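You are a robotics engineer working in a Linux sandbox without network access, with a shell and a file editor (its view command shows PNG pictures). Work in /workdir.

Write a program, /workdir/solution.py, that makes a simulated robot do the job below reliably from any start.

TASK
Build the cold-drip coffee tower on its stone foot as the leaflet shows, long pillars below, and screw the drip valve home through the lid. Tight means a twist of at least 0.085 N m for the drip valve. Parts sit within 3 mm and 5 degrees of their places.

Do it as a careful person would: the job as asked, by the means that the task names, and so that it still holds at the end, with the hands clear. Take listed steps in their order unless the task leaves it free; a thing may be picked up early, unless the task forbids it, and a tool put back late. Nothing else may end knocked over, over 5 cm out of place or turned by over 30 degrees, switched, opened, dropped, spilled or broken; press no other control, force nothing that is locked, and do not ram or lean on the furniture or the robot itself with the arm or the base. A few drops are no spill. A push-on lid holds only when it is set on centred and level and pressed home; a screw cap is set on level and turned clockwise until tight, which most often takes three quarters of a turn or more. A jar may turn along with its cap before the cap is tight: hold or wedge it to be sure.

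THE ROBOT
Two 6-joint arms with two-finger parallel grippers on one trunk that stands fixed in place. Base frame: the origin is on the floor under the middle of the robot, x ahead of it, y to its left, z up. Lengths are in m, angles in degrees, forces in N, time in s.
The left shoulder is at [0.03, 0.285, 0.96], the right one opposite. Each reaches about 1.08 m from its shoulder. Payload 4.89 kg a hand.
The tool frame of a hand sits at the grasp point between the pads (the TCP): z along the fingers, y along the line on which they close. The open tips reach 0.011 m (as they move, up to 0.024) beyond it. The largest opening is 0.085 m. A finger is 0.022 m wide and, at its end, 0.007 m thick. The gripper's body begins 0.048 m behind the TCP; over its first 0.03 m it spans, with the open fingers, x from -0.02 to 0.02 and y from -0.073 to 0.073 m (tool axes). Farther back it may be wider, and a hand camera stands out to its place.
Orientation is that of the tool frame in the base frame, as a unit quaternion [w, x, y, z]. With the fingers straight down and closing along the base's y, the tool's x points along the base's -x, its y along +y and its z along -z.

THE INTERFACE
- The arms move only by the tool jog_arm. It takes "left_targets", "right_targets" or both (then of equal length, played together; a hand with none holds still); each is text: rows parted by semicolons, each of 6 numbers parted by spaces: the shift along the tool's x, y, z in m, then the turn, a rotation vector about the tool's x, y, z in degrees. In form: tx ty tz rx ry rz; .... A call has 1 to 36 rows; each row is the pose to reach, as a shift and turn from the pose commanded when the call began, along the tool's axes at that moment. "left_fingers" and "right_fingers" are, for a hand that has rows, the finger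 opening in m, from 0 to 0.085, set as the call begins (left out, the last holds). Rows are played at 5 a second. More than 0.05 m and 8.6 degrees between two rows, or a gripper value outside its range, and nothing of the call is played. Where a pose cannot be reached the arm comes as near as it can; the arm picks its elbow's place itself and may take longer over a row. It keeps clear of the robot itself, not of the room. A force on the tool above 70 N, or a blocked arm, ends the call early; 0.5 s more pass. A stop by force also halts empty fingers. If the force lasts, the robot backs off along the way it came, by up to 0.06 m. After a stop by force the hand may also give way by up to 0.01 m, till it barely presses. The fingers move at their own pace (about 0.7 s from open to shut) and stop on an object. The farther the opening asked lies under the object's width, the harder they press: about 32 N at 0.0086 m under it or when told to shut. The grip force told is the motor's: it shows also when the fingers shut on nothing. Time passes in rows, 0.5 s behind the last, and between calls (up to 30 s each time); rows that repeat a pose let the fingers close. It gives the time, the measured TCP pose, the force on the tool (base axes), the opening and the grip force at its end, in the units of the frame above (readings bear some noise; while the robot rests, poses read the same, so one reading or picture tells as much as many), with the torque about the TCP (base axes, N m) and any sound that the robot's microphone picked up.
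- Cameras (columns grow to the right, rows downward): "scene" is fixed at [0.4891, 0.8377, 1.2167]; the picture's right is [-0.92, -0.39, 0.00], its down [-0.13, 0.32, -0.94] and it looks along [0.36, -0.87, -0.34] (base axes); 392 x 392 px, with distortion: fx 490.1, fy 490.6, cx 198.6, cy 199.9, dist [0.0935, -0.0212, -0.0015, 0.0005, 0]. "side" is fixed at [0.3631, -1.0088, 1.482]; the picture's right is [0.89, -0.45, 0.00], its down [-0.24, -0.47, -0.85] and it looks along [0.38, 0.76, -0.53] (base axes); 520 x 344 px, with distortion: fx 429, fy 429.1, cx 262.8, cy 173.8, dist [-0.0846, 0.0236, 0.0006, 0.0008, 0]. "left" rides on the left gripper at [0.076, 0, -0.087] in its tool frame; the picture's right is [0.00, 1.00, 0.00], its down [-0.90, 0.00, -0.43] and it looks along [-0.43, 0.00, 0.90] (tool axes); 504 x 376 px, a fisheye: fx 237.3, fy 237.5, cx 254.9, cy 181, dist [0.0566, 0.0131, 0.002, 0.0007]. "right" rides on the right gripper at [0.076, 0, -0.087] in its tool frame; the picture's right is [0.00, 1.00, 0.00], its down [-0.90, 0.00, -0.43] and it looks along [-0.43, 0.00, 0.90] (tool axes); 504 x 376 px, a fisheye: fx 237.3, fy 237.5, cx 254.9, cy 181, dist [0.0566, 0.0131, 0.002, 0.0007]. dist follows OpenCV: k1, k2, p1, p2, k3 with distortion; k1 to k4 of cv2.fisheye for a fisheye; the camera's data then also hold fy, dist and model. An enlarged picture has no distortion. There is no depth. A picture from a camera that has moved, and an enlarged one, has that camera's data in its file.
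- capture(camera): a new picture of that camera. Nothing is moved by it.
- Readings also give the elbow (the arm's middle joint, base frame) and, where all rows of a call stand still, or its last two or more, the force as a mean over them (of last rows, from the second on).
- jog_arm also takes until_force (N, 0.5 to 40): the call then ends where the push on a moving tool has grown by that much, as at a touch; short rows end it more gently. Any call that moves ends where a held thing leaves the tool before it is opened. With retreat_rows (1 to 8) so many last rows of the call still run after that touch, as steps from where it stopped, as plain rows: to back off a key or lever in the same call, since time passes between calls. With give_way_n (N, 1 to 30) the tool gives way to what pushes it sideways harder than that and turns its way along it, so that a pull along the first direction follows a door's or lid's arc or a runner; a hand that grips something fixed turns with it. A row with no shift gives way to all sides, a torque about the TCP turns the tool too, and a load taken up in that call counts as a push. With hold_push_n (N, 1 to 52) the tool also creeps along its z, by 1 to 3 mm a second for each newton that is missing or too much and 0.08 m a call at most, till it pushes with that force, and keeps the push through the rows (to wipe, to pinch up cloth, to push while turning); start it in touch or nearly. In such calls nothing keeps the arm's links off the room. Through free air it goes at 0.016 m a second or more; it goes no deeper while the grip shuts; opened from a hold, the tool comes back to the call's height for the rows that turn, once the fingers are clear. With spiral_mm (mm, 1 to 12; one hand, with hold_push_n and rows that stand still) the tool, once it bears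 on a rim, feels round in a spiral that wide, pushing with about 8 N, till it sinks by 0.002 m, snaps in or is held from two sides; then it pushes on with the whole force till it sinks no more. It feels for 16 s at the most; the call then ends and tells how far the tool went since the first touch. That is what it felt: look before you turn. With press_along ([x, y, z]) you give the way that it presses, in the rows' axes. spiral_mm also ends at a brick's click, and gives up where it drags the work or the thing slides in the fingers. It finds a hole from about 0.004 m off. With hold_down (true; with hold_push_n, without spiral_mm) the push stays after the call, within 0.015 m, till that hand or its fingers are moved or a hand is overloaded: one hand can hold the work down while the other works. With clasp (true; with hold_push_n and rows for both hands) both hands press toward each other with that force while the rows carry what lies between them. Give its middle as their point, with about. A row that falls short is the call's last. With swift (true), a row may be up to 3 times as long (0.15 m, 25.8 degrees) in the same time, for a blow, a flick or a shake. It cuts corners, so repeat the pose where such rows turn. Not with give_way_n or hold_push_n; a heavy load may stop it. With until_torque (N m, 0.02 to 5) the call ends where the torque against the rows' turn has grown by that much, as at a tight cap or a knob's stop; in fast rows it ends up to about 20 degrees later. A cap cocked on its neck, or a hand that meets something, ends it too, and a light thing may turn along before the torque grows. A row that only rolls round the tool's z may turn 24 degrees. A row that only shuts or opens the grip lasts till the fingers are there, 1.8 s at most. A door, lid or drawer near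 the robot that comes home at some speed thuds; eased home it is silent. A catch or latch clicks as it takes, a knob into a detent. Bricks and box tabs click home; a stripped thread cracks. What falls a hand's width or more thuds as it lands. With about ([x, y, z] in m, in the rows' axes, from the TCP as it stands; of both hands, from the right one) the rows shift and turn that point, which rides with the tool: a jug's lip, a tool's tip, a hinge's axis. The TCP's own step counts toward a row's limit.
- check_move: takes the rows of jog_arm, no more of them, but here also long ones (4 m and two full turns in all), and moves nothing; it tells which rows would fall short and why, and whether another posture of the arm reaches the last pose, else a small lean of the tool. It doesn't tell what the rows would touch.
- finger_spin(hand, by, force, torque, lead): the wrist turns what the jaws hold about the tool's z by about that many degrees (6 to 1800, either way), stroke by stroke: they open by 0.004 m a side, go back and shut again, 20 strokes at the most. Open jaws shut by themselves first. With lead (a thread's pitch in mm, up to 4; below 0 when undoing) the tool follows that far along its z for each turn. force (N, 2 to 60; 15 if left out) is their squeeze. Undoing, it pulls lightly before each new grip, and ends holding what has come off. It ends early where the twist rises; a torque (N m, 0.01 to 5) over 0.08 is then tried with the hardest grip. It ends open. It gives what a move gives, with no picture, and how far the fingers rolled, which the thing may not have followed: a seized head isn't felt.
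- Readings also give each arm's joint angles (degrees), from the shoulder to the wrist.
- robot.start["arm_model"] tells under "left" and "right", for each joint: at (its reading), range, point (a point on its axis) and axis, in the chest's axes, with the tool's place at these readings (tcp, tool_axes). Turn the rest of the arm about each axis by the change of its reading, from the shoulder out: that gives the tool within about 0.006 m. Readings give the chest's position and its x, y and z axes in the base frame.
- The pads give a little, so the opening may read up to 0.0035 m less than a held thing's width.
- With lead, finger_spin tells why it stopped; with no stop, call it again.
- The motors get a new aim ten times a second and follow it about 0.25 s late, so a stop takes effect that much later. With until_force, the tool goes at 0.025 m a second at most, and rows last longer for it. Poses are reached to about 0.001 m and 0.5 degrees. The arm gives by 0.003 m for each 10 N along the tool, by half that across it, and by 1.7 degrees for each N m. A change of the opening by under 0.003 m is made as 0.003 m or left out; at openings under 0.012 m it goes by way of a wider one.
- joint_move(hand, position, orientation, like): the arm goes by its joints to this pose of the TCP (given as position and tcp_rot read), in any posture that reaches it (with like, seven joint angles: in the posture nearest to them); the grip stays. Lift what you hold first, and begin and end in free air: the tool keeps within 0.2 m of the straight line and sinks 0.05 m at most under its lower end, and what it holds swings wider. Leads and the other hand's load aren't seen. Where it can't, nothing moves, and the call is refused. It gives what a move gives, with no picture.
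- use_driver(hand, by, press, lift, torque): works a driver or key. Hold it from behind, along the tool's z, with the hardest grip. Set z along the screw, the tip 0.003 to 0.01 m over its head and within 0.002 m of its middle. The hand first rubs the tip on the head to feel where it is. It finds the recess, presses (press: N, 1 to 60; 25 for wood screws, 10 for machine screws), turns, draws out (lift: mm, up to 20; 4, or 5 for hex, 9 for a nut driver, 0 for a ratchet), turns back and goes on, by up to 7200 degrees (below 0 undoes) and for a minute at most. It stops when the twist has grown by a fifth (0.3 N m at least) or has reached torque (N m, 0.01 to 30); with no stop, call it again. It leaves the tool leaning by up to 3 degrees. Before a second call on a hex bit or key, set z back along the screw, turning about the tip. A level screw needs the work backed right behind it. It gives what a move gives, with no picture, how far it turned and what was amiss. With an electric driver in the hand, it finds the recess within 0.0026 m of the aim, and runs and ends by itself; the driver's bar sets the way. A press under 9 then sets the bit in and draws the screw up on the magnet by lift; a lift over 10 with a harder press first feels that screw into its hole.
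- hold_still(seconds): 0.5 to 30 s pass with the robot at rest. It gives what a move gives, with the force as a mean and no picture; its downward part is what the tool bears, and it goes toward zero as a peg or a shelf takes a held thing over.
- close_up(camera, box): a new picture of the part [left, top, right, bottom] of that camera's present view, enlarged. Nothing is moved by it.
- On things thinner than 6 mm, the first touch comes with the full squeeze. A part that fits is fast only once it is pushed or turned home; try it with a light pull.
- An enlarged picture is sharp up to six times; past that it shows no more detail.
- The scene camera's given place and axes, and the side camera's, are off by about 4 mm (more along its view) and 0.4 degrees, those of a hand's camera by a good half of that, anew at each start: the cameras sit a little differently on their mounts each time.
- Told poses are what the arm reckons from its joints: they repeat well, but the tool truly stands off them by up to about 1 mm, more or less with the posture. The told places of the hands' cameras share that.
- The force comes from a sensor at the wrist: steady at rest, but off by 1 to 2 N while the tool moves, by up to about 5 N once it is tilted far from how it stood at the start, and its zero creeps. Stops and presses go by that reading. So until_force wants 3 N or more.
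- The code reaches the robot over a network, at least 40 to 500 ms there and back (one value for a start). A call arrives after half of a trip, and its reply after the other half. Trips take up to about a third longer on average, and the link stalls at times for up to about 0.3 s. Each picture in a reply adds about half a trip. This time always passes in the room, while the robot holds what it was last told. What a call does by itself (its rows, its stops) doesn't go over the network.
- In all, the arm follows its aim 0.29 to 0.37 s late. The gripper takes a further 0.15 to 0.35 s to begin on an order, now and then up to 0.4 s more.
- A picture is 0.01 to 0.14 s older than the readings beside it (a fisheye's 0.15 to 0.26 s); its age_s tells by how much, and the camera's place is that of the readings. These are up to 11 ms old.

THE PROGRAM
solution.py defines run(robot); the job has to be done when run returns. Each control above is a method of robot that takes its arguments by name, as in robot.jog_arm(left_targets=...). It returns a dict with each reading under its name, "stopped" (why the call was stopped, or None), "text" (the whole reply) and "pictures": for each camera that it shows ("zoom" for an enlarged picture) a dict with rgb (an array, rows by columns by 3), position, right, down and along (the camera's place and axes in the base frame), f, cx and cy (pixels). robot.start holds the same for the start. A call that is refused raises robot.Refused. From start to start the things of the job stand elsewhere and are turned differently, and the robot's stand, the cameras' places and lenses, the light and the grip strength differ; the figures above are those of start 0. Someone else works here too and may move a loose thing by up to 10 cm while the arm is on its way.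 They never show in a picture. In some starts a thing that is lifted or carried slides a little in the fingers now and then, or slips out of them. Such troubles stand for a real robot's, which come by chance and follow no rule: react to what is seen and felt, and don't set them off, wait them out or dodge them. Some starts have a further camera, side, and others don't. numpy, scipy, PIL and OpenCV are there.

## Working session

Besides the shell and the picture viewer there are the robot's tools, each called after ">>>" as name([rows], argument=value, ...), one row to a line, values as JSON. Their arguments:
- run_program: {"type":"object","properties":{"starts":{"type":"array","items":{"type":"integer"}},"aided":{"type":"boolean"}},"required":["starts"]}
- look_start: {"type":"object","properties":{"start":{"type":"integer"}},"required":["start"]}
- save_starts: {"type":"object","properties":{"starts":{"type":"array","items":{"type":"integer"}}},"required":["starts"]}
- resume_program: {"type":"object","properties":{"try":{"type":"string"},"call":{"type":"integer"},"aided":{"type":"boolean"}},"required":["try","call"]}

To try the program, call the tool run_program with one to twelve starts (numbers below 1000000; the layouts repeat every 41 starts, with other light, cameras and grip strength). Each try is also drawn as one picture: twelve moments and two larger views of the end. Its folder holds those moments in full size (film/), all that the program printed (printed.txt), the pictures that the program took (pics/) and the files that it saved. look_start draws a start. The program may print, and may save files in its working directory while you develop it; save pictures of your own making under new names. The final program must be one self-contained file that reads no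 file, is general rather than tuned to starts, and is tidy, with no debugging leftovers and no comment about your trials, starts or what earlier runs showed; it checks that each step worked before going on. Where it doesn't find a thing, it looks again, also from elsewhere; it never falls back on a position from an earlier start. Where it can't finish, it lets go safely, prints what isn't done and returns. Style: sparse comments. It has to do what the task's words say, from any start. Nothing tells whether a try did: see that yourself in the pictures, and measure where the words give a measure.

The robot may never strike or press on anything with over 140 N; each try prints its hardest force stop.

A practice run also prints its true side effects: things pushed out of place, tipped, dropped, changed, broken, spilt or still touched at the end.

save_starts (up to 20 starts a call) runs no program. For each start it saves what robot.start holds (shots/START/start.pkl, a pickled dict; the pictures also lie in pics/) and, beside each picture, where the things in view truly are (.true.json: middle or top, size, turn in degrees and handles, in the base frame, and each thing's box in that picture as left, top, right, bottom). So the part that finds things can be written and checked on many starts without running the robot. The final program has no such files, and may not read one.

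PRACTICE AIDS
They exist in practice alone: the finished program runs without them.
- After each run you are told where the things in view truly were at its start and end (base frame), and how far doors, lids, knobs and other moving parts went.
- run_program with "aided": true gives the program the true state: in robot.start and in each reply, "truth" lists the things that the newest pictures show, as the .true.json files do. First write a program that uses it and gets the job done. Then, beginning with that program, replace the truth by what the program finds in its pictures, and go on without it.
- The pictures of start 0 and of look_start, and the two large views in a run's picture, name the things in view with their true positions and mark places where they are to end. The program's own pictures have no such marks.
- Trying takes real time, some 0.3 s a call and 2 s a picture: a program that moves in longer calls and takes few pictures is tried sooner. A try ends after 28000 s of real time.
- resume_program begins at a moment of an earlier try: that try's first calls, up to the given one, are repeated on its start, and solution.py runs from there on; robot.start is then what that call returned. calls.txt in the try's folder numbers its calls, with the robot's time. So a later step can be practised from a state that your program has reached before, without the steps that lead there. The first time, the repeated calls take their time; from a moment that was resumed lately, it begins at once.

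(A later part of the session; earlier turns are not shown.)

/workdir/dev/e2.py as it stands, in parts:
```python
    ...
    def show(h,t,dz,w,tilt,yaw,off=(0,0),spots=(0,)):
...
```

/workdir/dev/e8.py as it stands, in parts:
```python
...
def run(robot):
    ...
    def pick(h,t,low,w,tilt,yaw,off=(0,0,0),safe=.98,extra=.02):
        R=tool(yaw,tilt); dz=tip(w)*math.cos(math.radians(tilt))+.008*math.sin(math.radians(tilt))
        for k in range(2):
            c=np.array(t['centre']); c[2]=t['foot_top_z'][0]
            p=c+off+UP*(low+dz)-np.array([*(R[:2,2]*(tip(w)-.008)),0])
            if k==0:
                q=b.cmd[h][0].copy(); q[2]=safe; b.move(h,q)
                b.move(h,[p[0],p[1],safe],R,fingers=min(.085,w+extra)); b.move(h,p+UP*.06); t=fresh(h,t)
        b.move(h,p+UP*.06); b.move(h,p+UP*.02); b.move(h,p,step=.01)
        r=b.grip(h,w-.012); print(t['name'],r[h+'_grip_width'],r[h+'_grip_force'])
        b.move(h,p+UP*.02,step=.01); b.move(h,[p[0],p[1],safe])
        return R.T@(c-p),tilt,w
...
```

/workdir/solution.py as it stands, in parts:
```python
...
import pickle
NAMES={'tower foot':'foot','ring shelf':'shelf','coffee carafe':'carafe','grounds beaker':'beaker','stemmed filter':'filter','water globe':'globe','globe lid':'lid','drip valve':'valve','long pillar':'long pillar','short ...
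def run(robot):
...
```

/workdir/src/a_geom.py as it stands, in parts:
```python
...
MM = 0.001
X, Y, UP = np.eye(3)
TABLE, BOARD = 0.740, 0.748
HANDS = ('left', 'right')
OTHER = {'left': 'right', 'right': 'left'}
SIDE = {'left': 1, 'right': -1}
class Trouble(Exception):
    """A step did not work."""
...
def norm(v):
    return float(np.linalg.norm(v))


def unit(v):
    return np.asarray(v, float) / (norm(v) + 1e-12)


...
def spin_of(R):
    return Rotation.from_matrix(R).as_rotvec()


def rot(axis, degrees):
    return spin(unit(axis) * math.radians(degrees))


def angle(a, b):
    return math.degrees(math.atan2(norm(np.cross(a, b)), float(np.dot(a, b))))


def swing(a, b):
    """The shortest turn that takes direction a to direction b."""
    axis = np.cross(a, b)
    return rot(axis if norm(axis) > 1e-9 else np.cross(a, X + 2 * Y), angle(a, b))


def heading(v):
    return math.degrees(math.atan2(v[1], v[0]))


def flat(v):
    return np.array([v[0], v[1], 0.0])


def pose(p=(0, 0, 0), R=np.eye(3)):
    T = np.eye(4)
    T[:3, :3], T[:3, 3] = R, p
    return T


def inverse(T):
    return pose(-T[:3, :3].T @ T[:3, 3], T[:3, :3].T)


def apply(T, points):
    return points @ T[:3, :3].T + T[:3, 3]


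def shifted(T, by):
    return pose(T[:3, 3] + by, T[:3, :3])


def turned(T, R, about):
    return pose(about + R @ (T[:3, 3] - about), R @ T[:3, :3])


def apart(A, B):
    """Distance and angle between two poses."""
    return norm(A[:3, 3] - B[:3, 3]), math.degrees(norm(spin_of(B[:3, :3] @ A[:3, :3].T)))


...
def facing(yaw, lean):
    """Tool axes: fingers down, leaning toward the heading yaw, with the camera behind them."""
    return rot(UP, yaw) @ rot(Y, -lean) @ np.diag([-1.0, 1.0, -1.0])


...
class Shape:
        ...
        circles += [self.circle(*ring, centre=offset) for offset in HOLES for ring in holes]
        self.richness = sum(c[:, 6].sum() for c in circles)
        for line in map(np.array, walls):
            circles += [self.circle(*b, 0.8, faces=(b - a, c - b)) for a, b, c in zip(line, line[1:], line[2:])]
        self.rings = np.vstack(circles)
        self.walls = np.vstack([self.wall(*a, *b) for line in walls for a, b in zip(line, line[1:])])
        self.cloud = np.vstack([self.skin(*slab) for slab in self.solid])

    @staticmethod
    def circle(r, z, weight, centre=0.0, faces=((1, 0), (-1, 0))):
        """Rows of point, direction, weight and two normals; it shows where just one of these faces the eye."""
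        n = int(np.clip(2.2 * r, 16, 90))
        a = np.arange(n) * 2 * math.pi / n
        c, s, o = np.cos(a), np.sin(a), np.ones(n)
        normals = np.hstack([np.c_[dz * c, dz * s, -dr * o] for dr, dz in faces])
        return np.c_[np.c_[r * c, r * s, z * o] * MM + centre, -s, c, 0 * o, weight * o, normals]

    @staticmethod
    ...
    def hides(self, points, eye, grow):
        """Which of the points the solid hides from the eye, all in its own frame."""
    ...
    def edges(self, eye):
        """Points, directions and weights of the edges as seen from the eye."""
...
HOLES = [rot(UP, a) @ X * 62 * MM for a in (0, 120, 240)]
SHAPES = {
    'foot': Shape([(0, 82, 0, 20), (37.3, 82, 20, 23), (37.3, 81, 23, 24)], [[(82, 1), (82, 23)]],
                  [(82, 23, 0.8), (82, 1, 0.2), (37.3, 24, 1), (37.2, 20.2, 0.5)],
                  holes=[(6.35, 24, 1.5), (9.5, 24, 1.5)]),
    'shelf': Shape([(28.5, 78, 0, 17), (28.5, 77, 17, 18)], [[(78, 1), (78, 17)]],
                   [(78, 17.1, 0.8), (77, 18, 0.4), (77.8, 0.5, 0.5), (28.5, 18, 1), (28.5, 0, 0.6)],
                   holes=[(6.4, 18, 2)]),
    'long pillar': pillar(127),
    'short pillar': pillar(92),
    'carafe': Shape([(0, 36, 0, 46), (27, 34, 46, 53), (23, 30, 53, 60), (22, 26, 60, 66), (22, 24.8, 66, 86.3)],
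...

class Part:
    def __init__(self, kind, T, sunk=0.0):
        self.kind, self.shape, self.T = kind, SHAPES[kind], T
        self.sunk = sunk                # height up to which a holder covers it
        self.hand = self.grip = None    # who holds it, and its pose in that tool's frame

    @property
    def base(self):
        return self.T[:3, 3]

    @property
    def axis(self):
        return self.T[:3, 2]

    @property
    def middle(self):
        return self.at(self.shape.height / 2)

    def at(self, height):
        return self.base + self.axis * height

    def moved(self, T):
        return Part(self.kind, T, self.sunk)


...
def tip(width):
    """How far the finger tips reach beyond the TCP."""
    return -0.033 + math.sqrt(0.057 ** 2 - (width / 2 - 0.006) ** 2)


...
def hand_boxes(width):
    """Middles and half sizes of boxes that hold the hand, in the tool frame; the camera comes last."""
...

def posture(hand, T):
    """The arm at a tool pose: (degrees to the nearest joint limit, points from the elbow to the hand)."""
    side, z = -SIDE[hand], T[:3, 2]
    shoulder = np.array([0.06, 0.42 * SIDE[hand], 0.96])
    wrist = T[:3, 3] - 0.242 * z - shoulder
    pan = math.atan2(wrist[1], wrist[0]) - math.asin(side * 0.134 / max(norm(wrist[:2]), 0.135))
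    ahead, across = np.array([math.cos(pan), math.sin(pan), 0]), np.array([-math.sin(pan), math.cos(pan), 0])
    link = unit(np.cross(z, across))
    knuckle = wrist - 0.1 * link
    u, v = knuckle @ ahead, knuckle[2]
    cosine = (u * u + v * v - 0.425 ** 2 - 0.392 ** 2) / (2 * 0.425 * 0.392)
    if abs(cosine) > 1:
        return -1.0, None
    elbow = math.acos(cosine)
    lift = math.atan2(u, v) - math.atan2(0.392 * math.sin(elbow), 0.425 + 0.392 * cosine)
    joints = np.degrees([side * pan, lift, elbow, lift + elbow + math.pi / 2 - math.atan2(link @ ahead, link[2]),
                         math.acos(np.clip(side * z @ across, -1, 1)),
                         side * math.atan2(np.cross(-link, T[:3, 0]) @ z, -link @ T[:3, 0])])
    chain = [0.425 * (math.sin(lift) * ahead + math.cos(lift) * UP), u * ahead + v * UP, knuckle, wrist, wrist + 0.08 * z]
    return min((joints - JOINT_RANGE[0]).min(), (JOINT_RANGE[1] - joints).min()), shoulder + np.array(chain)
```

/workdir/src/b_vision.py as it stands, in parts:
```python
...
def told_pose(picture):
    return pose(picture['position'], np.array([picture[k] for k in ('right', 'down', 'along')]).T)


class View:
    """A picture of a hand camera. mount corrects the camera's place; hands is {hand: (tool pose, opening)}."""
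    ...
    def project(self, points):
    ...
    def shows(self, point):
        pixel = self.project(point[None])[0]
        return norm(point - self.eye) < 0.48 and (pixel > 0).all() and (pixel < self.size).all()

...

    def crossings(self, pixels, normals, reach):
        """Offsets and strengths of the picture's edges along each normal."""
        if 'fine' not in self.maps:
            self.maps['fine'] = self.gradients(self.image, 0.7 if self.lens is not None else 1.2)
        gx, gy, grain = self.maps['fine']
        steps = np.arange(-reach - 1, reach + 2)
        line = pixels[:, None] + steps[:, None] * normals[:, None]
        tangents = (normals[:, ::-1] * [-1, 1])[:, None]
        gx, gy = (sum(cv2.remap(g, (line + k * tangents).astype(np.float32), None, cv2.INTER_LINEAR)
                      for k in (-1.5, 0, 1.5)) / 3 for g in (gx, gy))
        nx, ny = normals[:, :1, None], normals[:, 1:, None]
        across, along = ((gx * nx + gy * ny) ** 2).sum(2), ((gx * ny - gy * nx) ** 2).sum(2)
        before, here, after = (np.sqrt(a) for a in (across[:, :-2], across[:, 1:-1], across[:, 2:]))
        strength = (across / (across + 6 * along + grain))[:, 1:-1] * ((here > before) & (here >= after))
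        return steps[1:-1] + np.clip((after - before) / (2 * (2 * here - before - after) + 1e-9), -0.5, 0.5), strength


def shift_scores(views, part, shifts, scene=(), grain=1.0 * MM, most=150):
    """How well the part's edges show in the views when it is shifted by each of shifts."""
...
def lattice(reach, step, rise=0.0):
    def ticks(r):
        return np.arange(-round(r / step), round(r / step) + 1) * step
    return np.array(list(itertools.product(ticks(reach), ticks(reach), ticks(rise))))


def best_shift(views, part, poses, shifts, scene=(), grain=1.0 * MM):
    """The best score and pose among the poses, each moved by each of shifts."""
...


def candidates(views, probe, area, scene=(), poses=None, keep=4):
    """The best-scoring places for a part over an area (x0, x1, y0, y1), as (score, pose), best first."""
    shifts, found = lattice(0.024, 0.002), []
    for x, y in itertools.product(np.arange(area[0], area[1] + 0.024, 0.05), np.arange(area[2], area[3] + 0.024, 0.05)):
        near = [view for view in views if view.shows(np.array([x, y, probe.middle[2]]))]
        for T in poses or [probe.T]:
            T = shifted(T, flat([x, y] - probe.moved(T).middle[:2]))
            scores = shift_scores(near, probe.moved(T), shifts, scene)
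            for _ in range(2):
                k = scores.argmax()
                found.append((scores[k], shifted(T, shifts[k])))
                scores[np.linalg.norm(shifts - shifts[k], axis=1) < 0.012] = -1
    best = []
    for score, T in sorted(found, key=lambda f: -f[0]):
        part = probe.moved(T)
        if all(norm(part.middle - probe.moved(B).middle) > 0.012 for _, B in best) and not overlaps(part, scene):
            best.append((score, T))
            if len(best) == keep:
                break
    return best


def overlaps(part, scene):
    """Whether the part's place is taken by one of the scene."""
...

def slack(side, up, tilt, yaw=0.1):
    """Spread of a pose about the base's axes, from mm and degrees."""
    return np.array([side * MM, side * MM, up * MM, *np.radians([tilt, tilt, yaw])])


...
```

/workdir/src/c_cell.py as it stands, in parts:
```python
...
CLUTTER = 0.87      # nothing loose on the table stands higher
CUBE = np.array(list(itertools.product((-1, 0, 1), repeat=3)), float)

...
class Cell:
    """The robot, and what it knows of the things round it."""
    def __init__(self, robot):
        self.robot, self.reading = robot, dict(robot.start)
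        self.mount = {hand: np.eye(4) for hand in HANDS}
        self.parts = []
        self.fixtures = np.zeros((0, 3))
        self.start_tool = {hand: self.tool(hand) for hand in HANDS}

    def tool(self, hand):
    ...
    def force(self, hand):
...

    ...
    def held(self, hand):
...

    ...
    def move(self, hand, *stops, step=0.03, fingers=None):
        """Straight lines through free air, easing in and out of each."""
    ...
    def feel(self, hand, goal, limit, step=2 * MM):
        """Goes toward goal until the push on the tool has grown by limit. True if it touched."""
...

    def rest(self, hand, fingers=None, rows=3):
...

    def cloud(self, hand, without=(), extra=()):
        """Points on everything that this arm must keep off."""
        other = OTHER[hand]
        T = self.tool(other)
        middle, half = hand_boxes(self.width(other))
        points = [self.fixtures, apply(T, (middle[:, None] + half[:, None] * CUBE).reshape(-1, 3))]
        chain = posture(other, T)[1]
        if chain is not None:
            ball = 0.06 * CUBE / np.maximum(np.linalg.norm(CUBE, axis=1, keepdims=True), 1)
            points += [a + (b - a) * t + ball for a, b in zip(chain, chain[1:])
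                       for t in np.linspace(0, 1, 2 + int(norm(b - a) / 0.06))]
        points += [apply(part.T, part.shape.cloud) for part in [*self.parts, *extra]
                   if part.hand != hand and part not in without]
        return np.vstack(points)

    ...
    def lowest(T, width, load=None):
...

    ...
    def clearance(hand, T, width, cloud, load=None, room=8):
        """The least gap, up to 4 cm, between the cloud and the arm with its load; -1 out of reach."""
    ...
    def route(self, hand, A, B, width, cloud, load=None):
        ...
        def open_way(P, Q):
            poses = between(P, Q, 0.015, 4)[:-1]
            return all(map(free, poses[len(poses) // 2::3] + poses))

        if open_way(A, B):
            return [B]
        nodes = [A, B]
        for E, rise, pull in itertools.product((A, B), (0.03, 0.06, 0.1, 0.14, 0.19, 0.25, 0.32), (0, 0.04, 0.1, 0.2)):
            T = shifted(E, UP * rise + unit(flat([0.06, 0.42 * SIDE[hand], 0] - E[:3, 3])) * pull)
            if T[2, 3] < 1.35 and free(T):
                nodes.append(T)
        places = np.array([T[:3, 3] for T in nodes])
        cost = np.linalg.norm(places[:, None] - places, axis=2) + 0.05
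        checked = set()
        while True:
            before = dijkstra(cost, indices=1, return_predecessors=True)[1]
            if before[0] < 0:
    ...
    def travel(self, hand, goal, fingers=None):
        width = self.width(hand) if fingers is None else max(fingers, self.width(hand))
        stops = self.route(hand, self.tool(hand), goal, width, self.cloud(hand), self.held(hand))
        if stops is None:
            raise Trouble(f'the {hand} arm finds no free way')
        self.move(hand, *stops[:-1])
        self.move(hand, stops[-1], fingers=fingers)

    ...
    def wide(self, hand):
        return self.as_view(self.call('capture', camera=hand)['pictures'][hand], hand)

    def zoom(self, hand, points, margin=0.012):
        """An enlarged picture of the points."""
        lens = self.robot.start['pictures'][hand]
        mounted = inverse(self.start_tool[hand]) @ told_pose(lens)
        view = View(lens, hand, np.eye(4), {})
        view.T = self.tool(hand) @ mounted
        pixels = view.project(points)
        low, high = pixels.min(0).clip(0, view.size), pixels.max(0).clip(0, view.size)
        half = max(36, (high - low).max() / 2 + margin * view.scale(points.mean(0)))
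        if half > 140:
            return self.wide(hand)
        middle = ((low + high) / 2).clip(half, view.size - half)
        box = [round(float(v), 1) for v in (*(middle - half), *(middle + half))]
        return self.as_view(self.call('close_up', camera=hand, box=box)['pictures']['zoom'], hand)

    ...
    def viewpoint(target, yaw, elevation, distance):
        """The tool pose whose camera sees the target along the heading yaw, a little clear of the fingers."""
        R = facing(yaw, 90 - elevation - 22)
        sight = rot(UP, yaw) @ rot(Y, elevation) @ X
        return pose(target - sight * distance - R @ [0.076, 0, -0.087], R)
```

View /tmp/a.png

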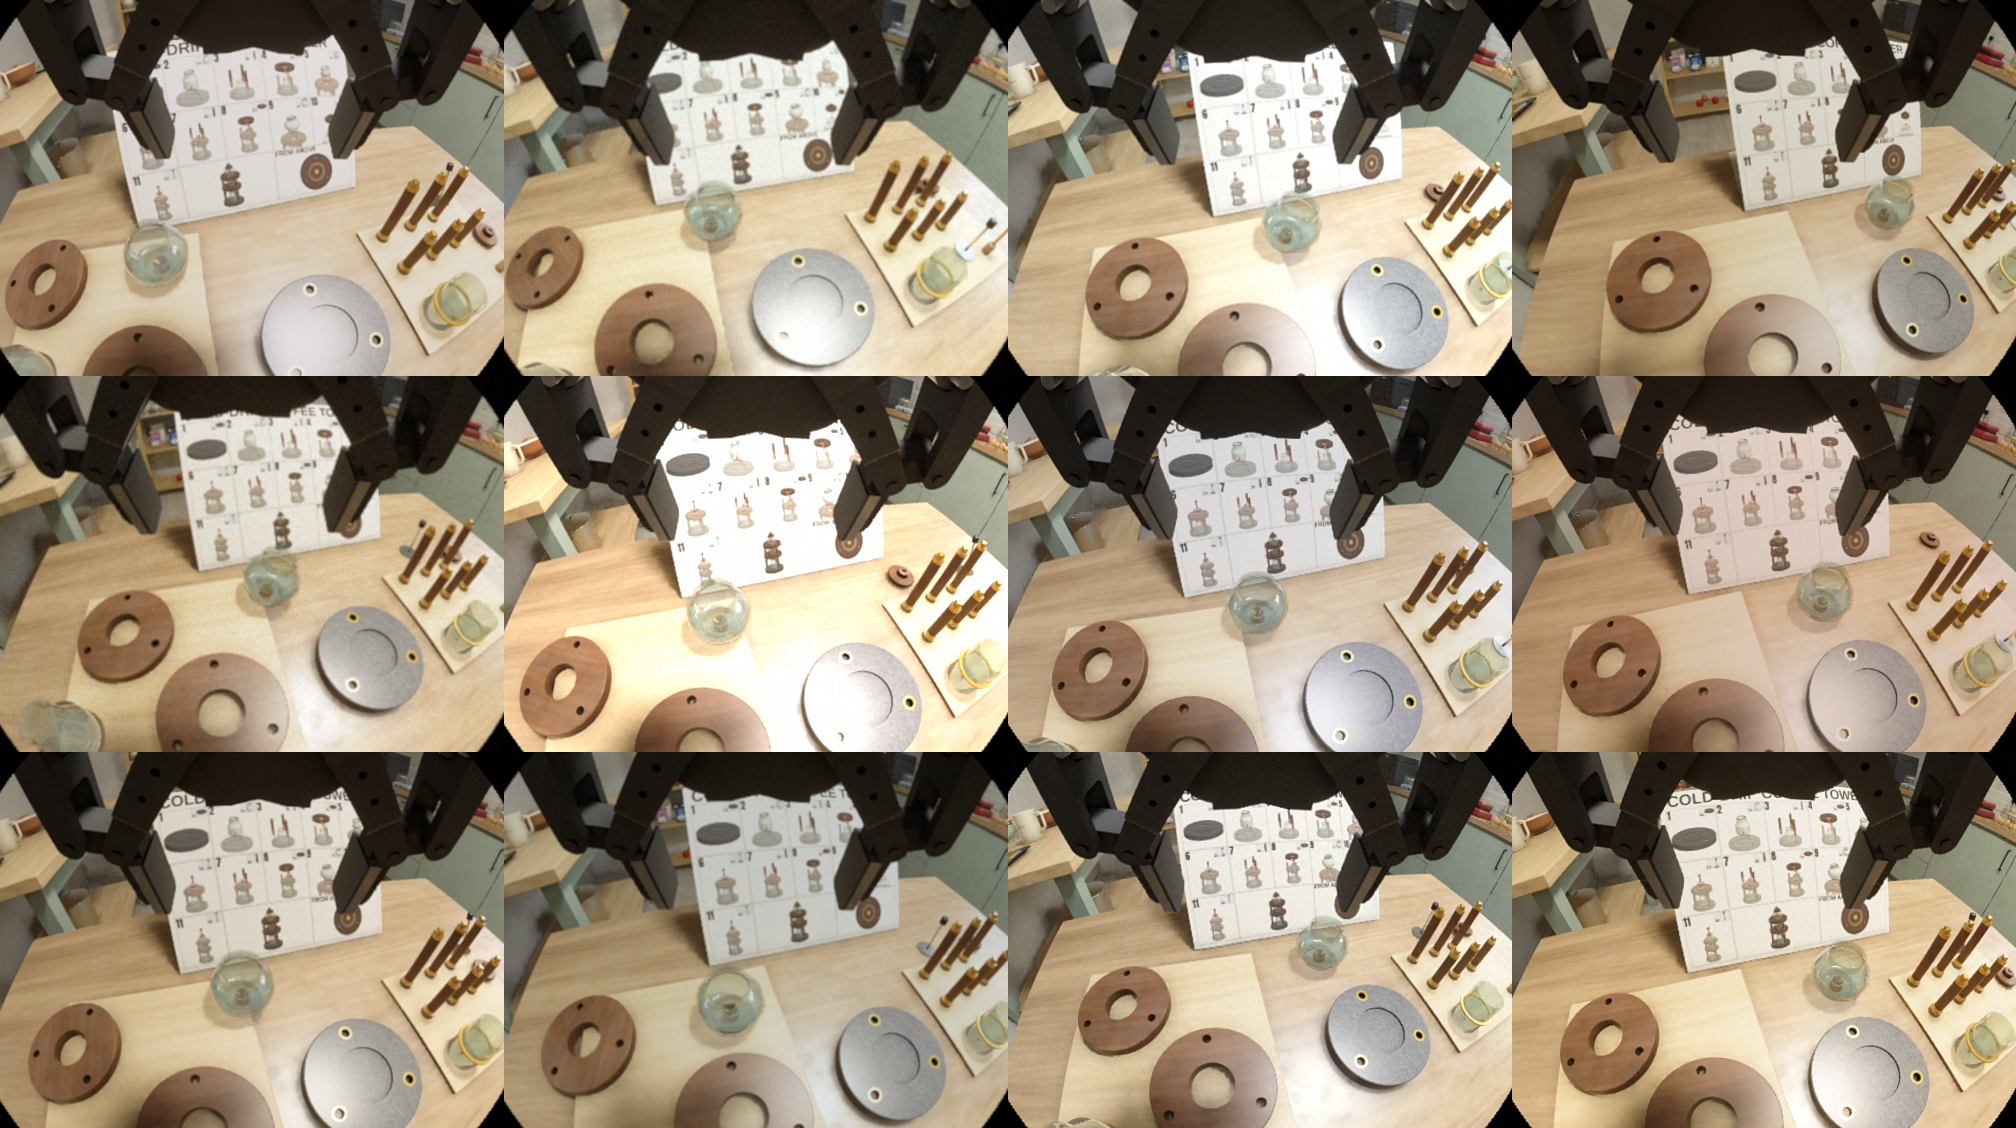

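```bash
cd /workdir/src; python3 - <<'E'
s=open('b_vision.py').read()
s=s.replace('''    def crossings(''','''    def tint(self, points):
        """How much greener than the wood round about the picture is at the points, from 0 to 1."""
        if 'tint' not in self.maps:
            red, green = np.log(self.rgb[..., :2].astype(np.float32) + 25).transpose(2, 0, 1)
            green = cv2.blur(green - red, (15, 15))
            self.maps['tint'] = np.clip((green - np.median(green)) / 0.12, 0, 1)
        u, v = self.project(points).clip(0, self.size - 1).astype(int).T
        return self.maps['tint'][v, u]

    def crossings(''')
s=s.replace('''            scores = shift_scores(near, probe.moved(T), shifts, scene)
''','''            scores = shift_scores(near, probe.moved(T), shifts, scene)
            if probe.kind in GLASS and near:
                scores += 0.08 * np.mean([view.tint(probe.moved(T).middle + shifts) for view in near], axis=0)
''')
s=s.replace('''def slack(''','''def leanings(part, most, step):
    """Poses of the part resting on an edge of its underside, tipped every way by up to most degrees."""
    poses = [pose(flat(part.middle) + UP * (TABLE + BOARD) / 2, swing(part.axis, UP) @ part.T[:3, :3])]
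    rim = part.shape.solid[part.shape.solid[:, 2] == 0, 1].max()
    for k in range(1, round(most / step) + 1):
        for way in np.arange(6 * k) * 60 / k:
            T = turned(poses[0], rot(rot(UP, way) @ X, k * step), part.moved(poses[0]).middle)
            T[2, 3] = TABLE + 2 * MM + rim * math.sin(math.radians(k * step))
            poses.append(T)
    return poses


def slack(''')
open('b_vision.py','w').write(s)
s=open('a_geom.py').read()
s=s.replace('''

class Part:''','''GLASS = ('carafe', 'beaker', 'globe')


class Part:''',1).replace("}\nGLASS","}\nGLASS")
s=s.replace('''def posture(hand, T):''','''def shoulder_of(hand):
    return np.array([0.06, 0.42 * SIDE[hand], 0.96])


def posture(hand, T):''').replace("    shoulder = np.array([0.06, 0.42 * SIDE[hand], 0.96])\n    wrist","    shoulder = shoulder_of(hand)\n    wrist")
open('a_geom.py','w').write(s)
s=open('c_cell.py').read()
s=s.replace("[0.06, 0.42 * SIDE[hand], 0] - E[:3, 3]","shoulder_of(hand) - E[:3, 3]")
a=s.index("    def cloud(self"); b=s.index("    @staticmethod\n    def lowest")
s=s[:a]+'''    def cloud(self, parts):
        return np.vstack([self.fixtures, *(apply(part.T, part.shape.cloud) for part in parts)])

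    def obstacles(self, hand):
        """Points on everything that this arm must keep off, the other arm included."""
        other = OTHER[hand]
        T = self.tool(other)
        middle, half = hand_boxes(self.width(other))
        points = [self.cloud(part for part in self.parts if part.hand != hand),
                  apply(T, (middle[:, None] + half[:, None] * CUBE).reshape(-1, 3))]
        chain = posture(other, T)[1]
        if chain is not None:
            ball = 0.06 * CUBE / np.maximum(np.linalg.norm(CUBE, axis=1, keepdims=True), 1)
            points += [a + (b - a) * t + ball for a, b in zip(chain, chain[1:])
                       for t in np.linspace(0, 1, 2 + int(norm(b - a) / 0.06))]
        return np.vstack(points)

'''+s[b:]
s=s.replace("self.cloud(hand), self.held(hand))","self.obstacles(hand), self.held(hand))")
open('c_cell.py','w').write(s)
E
cat > d_find.py <<'E'


# ---------------------------------------------------------------- finding the parts

WORK_AREA = (0.62, 1.10, -0.62, 0.56)
SURVEY = {'left': ((0.68, 0.40, -5), (0.86, 0.36, -5), (0.85, 0.10, -15), (0.68, 0.12, -10)),
          'right': ((0.68, -0.44, 5), (0.87, -0.46, 5), (0.86, -0.22, 10), (0.68, -0.17, 10))}
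# kind: how many, and how deep they stand in a holder
KIT = {'shelf': (2, 0), 'long pillar': (3, 9.5 * MM), 'short pillar': (3, 9.5 * MM), 'valve': (1, 26 * MM),
       'beaker': (1, 0), 'carafe': (1, 0), 'globe': (1, 0), 'filter': (1, 0), 'lid': (1, 0)}
TIPPY = ('globe', 'filter', 'lid')
SEEN = 0.33         # the share of its edges that a part shows at least where it truly is


class Finder(Cell):
    """Finds the foot and the loose parts, and finds them again when they have moved."""

    def __init__(self, robot):
        super().__init__(robot)
        self.foot = None
        self.built = []

    def park(self, hand):
        self.travel(hand, pose([0.5, 0.5 * SIDE[hand], 1.1], facing(0, 15)))

    def free_at(self, hand, T, cloud):
        return self.lowest(T, 0.085) > CLUTTER and self.clearance(hand, T, 0.085, cloud, room=14) > 0.025

    def sweep(self, nudge=0.0):
        """Wide pictures of the whole work area."""
        views = []
        for hand in HANDS:
            self.park(OTHER[hand])
            cloud = self.obstacles(hand)
            for x, y, yaw in SURVEY[hand]:
                stands = (pose([x - back - nudge, y + nudge, 1.0 + rise], facing(yaw, 19))
                          for back, rise in ((0, 0), (0.04, 0.05), (0.1, 0.1), (0.2, 0.12)))
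                stand = next((T for T in stands if self.free_at(hand, T, cloud)), None)
                if stand is not None:
                    self.travel(hand, stand, fingers=0.085)
                    views.append(self.wide(hand))
        return views

    def take_stock(self):
        for nudge in (0, 0.05):
            views = self.sweep(nudge)
            if self.find_foot(views):
                break
        else:
            raise Trouble('the foot was not found')
        for view in views:
            view.T = view.told @ self.mount[view.hand]
        for kind, (count, sunk) in KIT.items():
            probe = Part(kind, pose([0, 0, BOARD - 3 * MM * (kind in TIPPY)]), sunk)
            for _, T in candidates(views, probe, WORK_AREA, self.parts, keep=4 * count):
                part = probe.moved(T)
                if len(self.of(kind)) < count and not overlaps(part, self.parts):
                    self.refine(part, [view for view in views if view.shows(part.middle)])
                    self.parts.append(part)

    def of(self, kind):
        return [part for part in self.parts if part.kind == kind]

    def find_foot(self, views):
        """Finds the foot, and by it how the hand cameras truly sit on their mounts."""
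        foot = Part('foot', pose([0, 0, TABLE]))
        for _, foot.T in candidates([view for view in views if view.hand == 'left'], foot, WORK_AREA, keep=2):
            self.parts, self.fixtures = [foot], leaflet(foot.base)
            if all(self.calibrate(hand, foot) for hand in HANDS[::-1]):
                self.foot = foot
                return True
        self.parts = []
        return False

    def calibrate(self, hand, foot):
        self.park(OTHER[hand])
        ahead, views = heading(foot.base - shoulder_of(hand)), []
        cloud = self.obstacles(hand)
        for turn, elevation in ((45, 35), (10, 68), (-10, 48), (-50, 40)):
            stands = (self.viewpoint(foot.middle, ahead + SIDE[hand] * turn, elevation, d) for d in np.arange(0.22, 0.4, 0.02))
            stand = next((T for T in stands if self.free_at(hand, shifted(T, -0.02 * UP), cloud)), None)
            if stand is not None:
                self.travel(hand, stand)
                views.append(self.zoom(hand, apply(foot.T, foot.shape.cloud), 0.016))
        if len(views) < 3:
            return False
        for start in (7 * MM, 3 * MM):
            fit(views, {foot: slack(10, 0.1, 0.05)}, start=start, wobble=0.3 * MM, mounts=True)
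        spins = [turned(foot.T, rot(UP, a), foot.base) for a in range(-60, 60, 2)]
        foot.T = best_shift(views, foot, spins, lattice(0, MM))[1]
        for start in (2 * MM, 1 * MM):
            share = fit(views, {foot: slack(5, 0.1, 0.05, 3)}, start=start, wobble=0.4 * MM, mounts=True)[foot]
        if share > SEEN:
            self.mount[hand] = inverse(views[0].told) @ views[0].T
        return share > SEEN

    def refine(self, part, views, reach=6 * MM):
        """Fits a roughly placed loose part to the views. Returns the share of its edges that show."""
        if part.kind in TIPPY:
            poses, shifts = leanings(part, 24, 6), lattice(reach + part.shape.height / 6, 2 * MM, 4 * MM)
            spread = slack(4, 4, 6)
        elif part.shape.holed:
            poses = [turned(part.T, rot(UP, a), part.base) for a in range(-60, 60, 3)]
            shifts, spread = lattice(reach, 1.5 * MM), slack(4, 1, 1.5, 4)
        else:
            poses, shifts, spread = [part.T], lattice(reach, MM), slack(4, 1, 1.5)
        part.T = best_shift(views, part, poses, shifts, self.parts)[1]
        return fit(views, {part: spread}, self.parts, start=2 * MM)[part]

    def openness(self, eye, part):
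        points = apply(part.T, part.shape.cloud[::max(1, len(part.shape.cloud) // 40)])
        hidden = np.zeros(len(points), bool)
        for other in self.parts:
            if other is not part:
                hidden |= other.shape.hides(apply(inverse(other.T), points), apply(inverse(other.T), eye), 2 * MM)
        return 1 - hidden.mean()

    def circle_round(self, hand, part, count, distances):
        """Moves the camera to count open viewpoints of the part, as far apart as may be, yielding at each."""
        cloud, ahead, stands = self.obstacles(hand), heading(part.base - shoulder_of(hand)), []
        for turn, elevation in itertools.product(range(-75, 76, 15), (35, 45, 55)):
            for distance in distances:
                T = self.viewpoint(part.middle, ahead + turn, elevation, distance)
                if self.free_at(hand, T, cloud):
                    eye = apply(T, CAMERA)
                    stands.append((self.openness(eye, part) - distance - abs(turn) / 400, unit(eye - part.middle), T))
                    break
        taken = []
        while stands and len(taken) < count:
            best = max(range(len(stands)), key=lambda k: stands[k][0] + min([50] + [angle(stands[k][1], s) for s in taken]) / 60)
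            _, sight, T = stands.pop(best)
            taken.append(sight)
            self.travel(hand, T, fingers=0.085)
            yield

    def inspect(self, hand, part):
        """Looks closely at a loose part from two sides. True if it is there."""
        points = apply(part.T, part.shape.cloud)
        views = [self.zoom(hand, points, 0.025) for _ in self.circle_round(hand, part, 2, (0.2, 0.24, 0.28, 0.34))]
        before = part.T
        if views and self.refine(part, views) > SEEN:
            return True
        part.T = before
        return False

    def nearer_hand(self, point):
        return 'left' if point[1] > self.foot.base[1] else 'right'

    def search(self, part):
        """Finds a loose part that is not where it was: first round that place, then all over the table."""
        others = [other for other in self.parts if other is not part]
        x, y = part.middle[:2]
        for stage in range(3):
            if stage == 0:
                hand, area = self.nearer_hand(part.base), (x - 0.12, x + 0.12, y - 0.12, y + 0.12)
                self.park(OTHER[hand])
                views = [self.wide(hand) for _ in self.circle_round(hand, part, 3, (0.26, 0.3, 0.36))]
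            else:
                views, area = self.sweep(0.05 * stage - 0.05), WORK_AREA
            probe = Part(part.kind, pose([0, 0, BOARD - 3 * MM * (not part.sunk)]), part.sunk)
            for _, part.T in candidates(views, probe, area, others, keep=2):
                self.refine(part, [view for view in views if view.shows(part.middle)])
                hand = self.nearer_hand(part.base)
                self.park(OTHER[hand])
                if self.inspect(hand, part):
                    return
        self.parts.remove(part)
        raise Trouble(f'the {part.kind} was not found')


def leaflet(foot):
    """Points on the leaflet, which leans back behind the foot."""
    return np.array([foot + [0.235 + 0.75 * z, y, z]
                     for y in np.arange(-0.2, 0.201, 0.02) for z in np.arange(0, 0.281, 0.02)])
E
cat > e_build.py <<'E'


# ---------------------------------------------------------------- building

# kind: width between the pads, lowest height of the finger tips on the part, the grip's distance from its axis,
# how far it goes into its seat (all mm), and the push that seats it (N)
HANDLING = {'carafe': (49.6, 69, 0, 4, 6), 'long pillar': (18, 92, 0, 9, 10), 'short pillar': (18, 59, 0, 9, 10),
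            'shelf': (49.5, 2.5, 53.3, 9, 11), 'beaker': (55.6, 50, 0, 37, 5), 'filter': (15, 73, 0, 74, 4),
            'globe': (56.4, 71, 0, 16, 5), 'lid': (25, 16.8, 0, 8, 5), 'valve': (25, 98.5, 0, 93, 4)}
PLAY = 18 * MM      # how much wider than a part the fingers open round it
HOVER = 0.05


class Missed(Trouble):
    """A part was not where the hand went for it."""


def grasp(kind, yaw, lean, side):
    """The tool's pose in the part's frame."""
    width, low, offset = np.array(HANDLING[kind][:3]) * MM
    R = facing(yaw, lean)
    crossing = UP * (low + 6 * MM * math.sin(math.radians(lean))) + side * offset * R[:, 1]
    return pose(crossing - R @ [5 * MM, 0, tip(width)], R)


class Seat:
    """Where a part belongs: at offset in the frame of the first of the parts that bear it."""

    def __init__(self, kind, bearers, offset):
        self.kind, self.bearers, self.offset = kind, bearers, np.array(offset, float)
        self.entry = HANDLING[kind][3] * MM

    @property
    def T(self):
        first, *pillars = self.bearers
        place = first.base + swing(first.axis, UP) @ first.T[:3, :3] @ self.offset
        R = swing(first.axis, UP) @ first.T[:3, :3]
        if self.kind == 'shelf':
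            place[:2] = np.mean([p.at(p.shape.height) for p in pillars], axis=0)[:2]
        return pose(place, R)

    def error(self, part):
        """The shift, and the turn about its base, that would bring the part here."""
        R = swing(part.axis, UP)
        if part.shape.holed:
            R = rot(UP, (heading(self.T[:3, 0]) - heading(R @ part.T[:3, 0]) + 60) % 120 - 60) @ R
        return self.T[:3, 3] - part.base, R


class Builder(Finder):
    """Picks the parts up and sets them into their seats."""

    def cost_at(self, hand, part, G, rise, others, bearers):
        """How awkward it is to hold the part as it stands with the grasp G; None if that can't be done."""
        T, width = part.T @ G, HANDLING[part.kind][0] * MM
        above = shifted(T, UP * rise)
        room = min(posture(hand, T)[0], posture(hand, above)[0])
        ground = min(BOARD, apply(part.T, part.shape.cloud)[:, 2].min())
        if room < 14 or self.lowest(T, width) < ground + MM:
            return None
        gap = min(self.clearance(hand, P, width + PLAY, others) for P in (T, above, shifted(T, UP * rise / 2)))
        if gap < 4 * MM or self.clearance(hand, T, width + PLAY / 2, bearers) < -1.5 * MM:
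            return None
        askew = abs((heading(-T[:3, 0]) - heading(T[:3, 3] - shoulder_of(hand)) + 180) % 360 - 180)
        return 3 * max(0, 1 - gap / 0.02) + max(0, 36 - room) / 16 + askew / 70

    def plans(self, part, goal, bearers=(), parts=None, entry=0.0):
        """Ways to take the part to the pose goal, best first: (cost, hand, tool pose there, tool pose at the goal)."""
        found, there = [], part.moved(goal)
        parts = [p for p in (parts or self.parts) if p is not part]
        clouds = [(self.cloud(parts), self.cloud([part])),
                  (self.cloud(p for p in parts if p not in bearers), self.cloud([there, *bearers]))]
        sides = (1, -1) if part.shape.holed else (0,)
        for hand, lean, side in itertools.product(HANDS, (12, 19, 26, 34, 42), sides):
            grasps = {yaw: grasp(part.kind, yaw, lean, side) for yaw in range(0, 360, 12)}
            picks = {yaw: self.cost_at(hand, part, G, HOVER, *clouds[0]) for yaw, G in grasps.items()}
            if all(cost is None for cost in picks.values()):
                continue
            puts = {yaw: self.cost_at(hand, there, G, entry + 0.025, *clouds[1]) for yaw, G in grasps.items()}
            pairs = [(picks[a] + puts[b], a, b) for a in grasps for b in grasps
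                     if picks[a] is not None and puts[b] is not None and not (part.shape.holed and (a - b) % 120)]
            if pairs:
                cost, a, b = min(pairs)
                cost += abs(lean - 17) / 25 + 0.5 * (hand != self.nearer_hand(part.base))
                found.append((cost, hand, part.T @ grasps[a], goal @ grasps[b]))
        return sorted(found, key=lambda plan: plan[0])

    def watch(self, hand, point):
        """Puts this hand's camera where it sees the point from the side."""
        cloud = self.cloud(part for part in self.parts if not part.hand)
        for distance, elevation, yaw in itertools.product((0.33, 0.37, 0.42), (24, 32, 40), (62, 50)):
            T = self.viewpoint(point, -SIDE[hand] * yaw, elevation, distance)
            if self.free_at(hand, T, cloud):
                if apart(T, self.tool(hand))[0] > 0.03:
                    self.travel(hand, T, fingers=0.085)
                return
        raise Trouble(f'the {hand} camera finds no place to watch from')

    def pick(self, hand, part, T):
        """Takes the part with the tool at T, after a last look from just above."""
        width = HANDLING[part.kind][0] * MM
        G, before = inverse(part.T) @ T, part.T
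        self.travel(hand, shifted(T, part.axis * HOVER), fingers=width + PLAY)
        view = self.zoom(hand, apply(part.T, part.shape.cloud))
        part.T = best_shift([view], part, [part.T], lattice(4 * MM, MM), self.parts)[1]
        share = fit([view], {part: slack(3, 0.5, 1, 2 if part.shape.holed else 0.1)}, self.parts)[part]
        if share < SEEN:
            part.T = before
            raise Missed(f'the {part.kind} is no longer where it was')
        T = part.T @ G
        self.move(hand, shifted(T, part.axis * 0.03))
        if self.feel(hand, T, 6, step=4 * MM):
            self.move(hand, shifted(self.tool(hand), UP * HOVER))
            raise Missed(f'the fingers met something on their way to the {part.kind}')
        self.rest(hand, width - 12 * MM, rows=6)
        if abs(self.width(hand) - width) > 4 * MM:
            self.let_go(hand, width)
            raise Missed(f'the fingers did not close on the {part.kind}')
        grip = inverse(self.tool(hand)) @ part.T
        grip = turned(grip, swing(grip[:3, 2], grip[:3, 2] * [1, 0, 1]), np.zeros(3))
        grip[1, 3] = inverse(G)[1, 3]
        part.hand, part.grip, sunk, part.sunk = hand, grip, part.sunk, 0.0
        self.move(hand, shifted(self.tool(hand), (part.axis * sunk + UP * 0.025)), step=8 * MM)

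    def let_go(self, hand, width):
        part = self.held(hand)
        if part:
            part.hand = None
        self.rest(hand, width + PLAY, rows=6)
        self.move(hand, shifted(self.tool(hand), UP * HOVER), step=0.012)

    def views_of(self, part, bearers, hands=HANDS):
        """Pictures from both hands of a part and of what bears it."""
        near = np.vstack([apply(p.T, p.shape.cloud) for p in (part, *bearers)])
        views = []
        for hand in hands:
            points = near
            if hand == part.hand:
                points = near[(apply(inverse(self.tool(hand)), near)[:, 2] > 0) & (np.hypot(*(near - part.base)[:, :2].T) < 0.09)]
            views.append(self.zoom(hand, points))
        return views

    def measure(self, part, bearers, slid=True):
        """Finds how the held part lies in the fingers, and where its bearers stand."""
        views = self.views_of(part, bearers)
        tool = self.tool(part.hand)
        heights = [bearer.base[2] for bearer in bearers]
        fit(views, {bearer: self.standing(bearer) for bearer in bearers}, self.parts)
        pads = apply(tool, np.array([0, 0, tip(self.width(part.hand)) - 8 * MM]))
        poses = [turned(part.T, rot(tool[:3, 1], a), pads) for a in (np.arange(-24, 25, 2) if slid else (-2, 0, 2))]
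        shifts = (lattice(0.012 if slid else 3 * MM, MM) @ tool[:3, [0, 2, 1]].T)
        part.T = best_shift(views, part, poses, shifts, self.parts)[1]
        spreads = {bearer: self.standing(bearer) for bearer in bearers}
        share = fit(views, {part: slack(3, 3, 3, 3), **spreads}, self.parts, start=1.5 * MM)[part]
        for bearer, z in zip(bearers, heights):
            bearer.T = pose([*bearer.base[:2], z], swing(bearer.axis, UP) @ bearer.T[:3, :3])
        if share < SEEN:
            part.T = tool @ part.grip
            raise Trouble(f'the {part.kind} is not to be seen in the fingers')
        part.grip = inverse(tool) @ part.T

    @staticmethod
    def standing(part):
        return slack(0.8, 0.1, 0.1, 0.4 if part.shape.holed else 0.01)

    def aimed(self, part, seat, height, aside=0.0):
        """The tool pose that holds the part upright, height over its seat."""
        shift, R = seat.error(part)
        return shifted(turned(self.tool(part.hand), R, part.base), shift + UP * height + aside)

    def insert(self, part, seat):
        """Lowers the held part into its seat, guided by both cameras; it stays held."""
        hand, push = part.hand, HANDLING[part.kind][4]
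        self.measure(part, seat.bearers)
        for aside in ((0, 0), (0, 0), (1.3, 0), (-1.3, 0), (0, 1.3), (0, -1.3)):
            aside = np.array([*aside, 0]) * MM
            for _ in range(3):
                self.move(hand, self.aimed(part, seat, seat.entry + 8 * MM, aside), step=0.01)
                self.measure(part, seat.bearers, slid=False)
                shift, R = seat.error(part)
                if norm(flat(shift + aside)) < 1.5 * MM and norm(spin_of(R)) < math.radians(1.2):
                    break
            self.move(hand, self.aimed(part, seat, seat.entry + 3 * MM, aside), step=0.005)
            self.feel(hand, self.aimed(part, seat, -5 * MM, aside), push, step=1.5 * MM)
            self.measure(part, seat.bearers)
            if seat.error(part)[0][2] > -2 * MM:
                return
            print(f'The {part.kind} stopped short of its seat; trying again.')
            self.move(hand, shifted(self.tool(hand), UP * (seat.entry + 8 * MM + seat.error(part)[0][2])), step=0.005)
        raise Trouble(f'the {part.kind} does not go into its seat')

    def fetch(self, kinds, goal, bearers=(), entry=0.0):
        """Picks up the handiest of the parts and carries it to a little above the pose goal."""
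        for _ in range(5):
            part = kinds[0]
            if len(kinds) > 1:
                part = min(kinds, key=lambda p: norm(p.base - self.foot.base))
            try:
                if part.kind in TIPPY:
                    hand = self.nearer_hand(part.base)
                    self.watch(OTHER[hand], goal[:3, 3] + UP * 0.04)
                    if not self.inspect(hand, part):
                        raise Missed(f'the {part.kind} is no longer where it was')
                plans = self.plans(part, goal, bearers, entry=entry)
                if not plans:
                    raise Trouble(f'no hand gets at the {part.kind}')
                _, hand, pick, put = plans[0]
                self.watch(OTHER[hand], goal[:3, 3] + UP * 0.04)
                self.pick(hand, part, pick)
                self.travel(hand, shifted(put, UP * (entry + 0.025)))
                return part
            except (Missed, Slipped) as trouble:
                print(f'Looking again: {trouble}.')
                self.search(part)
        raise Trouble(f'the {part.kind} could not be picked up')

    def add(self, seat, release=True):
        loose = [part for part in self.of(seat.kind) if part not in self.built]
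        part = self.fetch(loose, seat.T, seat.bearers, seat.entry)
        self.insert(part, seat)
        if release:
            self.let_go(part.hand, self.width(part.hand))
            self.confirm(part, seat)
        self.built.append(part)
        return part

    def confirm(self, part, seat):
        """Checks that a part that was let go sits in its seat."""
        views = self.views_of(part, seat.bearers)
        shift, R = seat.error(part)
        part.T = shifted(turned(part.T, R, part.base), shift)
        fit(views, {bearer: self.standing(bearer) for bearer in seat.bearers}, self.parts)
        share = fit(views, {part: slack(2, 2, 2, 2)}, self.parts, start=1.5 * MM, wobble=0.1 * MM)[part]
        shift, R = seat.error(part)
        if share < SEEN or norm(shift) > 2.8 * MM or math.degrees(norm(spin_of(R))) > 4:
            raise Trouble(f'the {part.kind} does not sit in its seat')
        part.T = pose([*part.base[:2], seat.T[2, 3]], swing(part.axis, UP) @ part.T[:3, :3])

    def clear_the_back(self):
        """Brings forward what the finished tower would bar the way to."""
        foot = self.foot
        frame = [Part('shelf', shifted(foot.T, UP * z)) for z in (0.133, 0.225)]
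        frame += [Part('long pillar', pose(apply(foot.T, hole + UP * z))) for hole in HOLES for z in (0.015, 0.107)]
        for kind, height in (('globe', 0.227), ('lid', 0.302), ('filter', 0.25)):
            for part in self.of(kind):
                if norm(flat(part.base - foot.base)) > 0.3:
                    continue
                stay = [p for p in self.parts if p.kind in TIPPY or p is foot]
                plans = self.plans(part, shifted(foot.T, UP * height), frame, stay + frame)
                if not plans or plans[0][0] > 3:
                    self.set_aside(part)

    def set_aside(self, part):
        side = SIDE[self.nearer_hand(part.base + Y * 0.12)]
        spots = [np.array([0.57, self.foot.base[1] + side * y, TABLE]) for y in (0.14, 0.26, 0.02)]
        spot = next(s for s in spots if not overlaps(Part('foot', pose(s)), self.parts))
        self.fetch([part], pose(spot))
        hand = part.hand
        self.measure(part, [])
        upright = turned(self.tool(hand), swing(part.axis, UP), part.base)
        self.move(hand, upright)
        self.feel(hand, shifted(upright, UP * (TABLE - 5 * MM - part.base[2])), 5)
        self.let_go(hand, self.width(hand))

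    def storey(self, floor, kind):
        """Three pillars in the holes of floor, and a shelf on them."""
        holes = sorted(HOLES, key=lambda hole: -(floor.T[:3, :3] @ hole) @ [1, 0.3, 0])
        level = floor.shape.height - 9 * MM
        pillars = [self.add(Seat(kind, [floor], hole + UP * level)) for hole in holes]
        return self.add(Seat('shelf', [floor, *pillars], UP * (level + SHAPES[kind].height - 9 * MM)))

    def build(self):
        self.take_stock()
        self.clear_the_back()
        self.add(Seat('carafe', [self.foot], UP * 20 * MM))
        lower = self.storey(self.foot, 'long pillar')
        beaker = self.add(Seat('beaker', [lower], UP * -18.6 * MM))
        self.add(Seat('filter', [beaker, lower], UP * 3.5 * MM))
        upper = self.storey(lower, 'short pillar')
        globe = self.add(Seat('globe', [upper], UP * 2 * MM))
        lid = self.add(Seat('lid', [globe, upper], UP * 74.6 * MM))
        valve = self.add(Seat('valve', [lid, globe], UP * -66.6 * MM), release=False)


def run(robot):
    Builder(robot).build()
E
python3 - <<'E'
s=open('/workdir/src/c_cell.py').read()
s=s.replace("R @ [0.076, 0, -0.087]","R @ CAMERA").replace("CUBE = np","CAMERA = np.array([0.076, 0, -0.087])\nCUBE = np")
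open('/workdir/src/c_cell.py','w').write(s)
E
cat > /workdir/dev/hooks.py <<'E'


# ---- dev hooks
import pickle, time, sys, os
NAMES={'tower foot':'foot','ring shelf':'shelf','coffee carafe':'carafe','grounds beaker':'beaker','stemmed filter':'filter','water globe':'globe','globe lid':'lid','drip valve':'valve','long pillar':'long pillar','short pillar':'short pillar'}
class D: n=0; truth=[]; cell=None; k=0; last=None
def f1(v,s=1000): return '('+' '.join('%.1f'%(x*s) for x in v)+')'
def terr(p):
    c=[t for t in D.truth if NAMES.get(t['name'])==p.kind]
    if not c: return ''
    t=min(c,key=lambda t:norm(np.array(t['centre'])-p.middle))
    return ' err%s tilt %.1f/%s'%(f1(p.middle-t['centre']),angle(p.axis,UP),t['tilt'])
_call=Cell.call
def call(self,name,**a):
    D.n+=1; D.cell=self; r=_call(self,name,**a)
    t=r.get('truth'); t=t['things'] if isinstance(t,dict) else t
    if t and r.get('pictures'):
        D.truth=t+[u for u in D.truth if u['name'] not in [x['name'] for x in t]]
    if r.get('stopped'):
        h='left' if 'left_targets' in a else 'right'
        print('   #%d stop: %s | F%s'%(D.n,r['stopped'][:110],f1(self.force(h),1)))
    txt=r.get('text','')
    for line in txt.split('\n'):
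        if 'sound' in line or 'heard' in line: print('   #%d %s'%(D.n,line[:200]))
    return r
Cell.call=call
_fit=fit
def fit(views,spreads,scene=(),**k):
    before={p:p.T for p in spreads}; q=_fit(views,spreads,scene,**k)
    if spreads:
        p=next(iter(spreads)); who=sys._getframe(1).f_code.co_name
        print('   #%d %s %s q=%.2f at%s moved%s%s'%(D.n,who,p.kind,q[p],f1(p.base),f1(p.base-before[p][:3,3]),terr(p)),' '.join('%.2f'%q[o] for o in list(spreads)[1:]))
        if (len(views)<=2 or k.get('mounts')) and views:
            ims=[]
            for v in views[:4]:
                im=np.zeros((504,504,3),np.uint8); im[:v.rgb.shape[0],:v.rgb.shape[1]]=v.rgb[:504,:504]
                for o in spreads:
                    for u,w in v.edges(o,list({*scene,*spreads}))[1]: im[int(round(w)),int(round(u))]=(255,0,255) if o is p else (0,255,255)
                ims.append(im[::-1,::-1,::-1])
            cv2.imwrite('ov_%03d.jpg'%D.n,np.hstack(ims),[1,93])
    return q
def traced(cls,name,fmt):
    f=getattr(cls,name)
    def g(self,*a,**k):
        print('#%d t=%.0f cpu=%.0f %s %s'%(D.n,self.reading['time_s'],time.process_time(),name,fmt(self,*a)))
        return f(self,*a,**k)
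    setattr(cls,name,g)
def state(self):
    return dict(parts=[(p.kind,p.T,p.sunk,p.hand,p.grip,p in self.built) for p in self.parts],order=[self.parts.index(p) for p in self.built],mount=self.mount,fixtures=self.fixtures,n=D.n,lens={h:{k:v for k,v in c.items()} for h,c in self.lens.items()})
def ck(self,seat,*a):
    pickle.dump(state(self),open('state_%03d.pkl'%D.n,'wb')); return seat.kind
traced(Builder,'add',ck)
traced(Builder,'pick',lambda s,h,p,T:'%s %s yaw %.0f lean %.0f room %.0f'%(h,p.kind,heading(-T[:3,0]),angle(T[:3,2],-UP),posture(h,T)[0]))
traced(Builder,'insert',lambda s,p,seat:'yaw %.0f w %.1f F %.0f'%(heading(-s.tool(p.hand)[:3,0]),s.width(p.hand)*1000,s.reading[p.hand+'_grip_force']))
traced(Builder,'search',lambda s,p:p.kind)
traced(Builder,'set_aside',lambda s,p:p.kind)
_err=Seat.error
def err(self,p):
    s,R=_err(self,p); t='     seat error %s turn%s'%(f1(s),f1(np.degrees(spin_of(R)),1))
    if t!=D.last: print(t); D.last=t
    return s,R
Seat.error=err
E
cd /workdir; python3 - <<'E'
s=open('/workdir/src/c_cell.py').read()
s=s.replace("""        self.start_tool = {hand: self.tool(hand) for hand in HANDS}
""","""        self.lens = {hand: robot.start['pictures'][hand] for hand in HANDS}
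""").replace("""        lens = self.robot.start['pictures'][hand]
        mounted = inverse(self.start_tool[hand]) @ told_pose(lens)
        view = View(lens, hand, np.eye(4), {})
        view.T = self.tool(hand) @ mounted
""","""        view = View(self.lens[hand], hand, np.eye(4), {})
        view.T = self.tool(hand) @ pose(CAMERA, CAMERA_AXES) @ self.mount[hand]
""").replace("CUBE = np","CAMERA_AXES = rot(Y, -25.6) @ rot(UP, 90)\nCUBE = np")
open('/workdir/src/c_cell.py','w').write(s)
E
cat > mk.sh <<'E'
#!/bin/bash
# mk.sh [dev files...] : build solution.py
cd /workdir; cat src/[a-z]_*.py "$@" > solution.py; python3 -c "import solution"
E
chmod +x mk.sh; ./mk.sh dev/hooks.py; python3 -c "
import solution as s; print(s.CAMERA_AXES.T.round(3))"; grep -h -A6 leaflet shots/0/pics/*.true.json | head -20
```

```text
[[ 0.     1.     0.   ]
 [-0.902  0.    -0.432]
 [-0.432  0.     0.902]]
```

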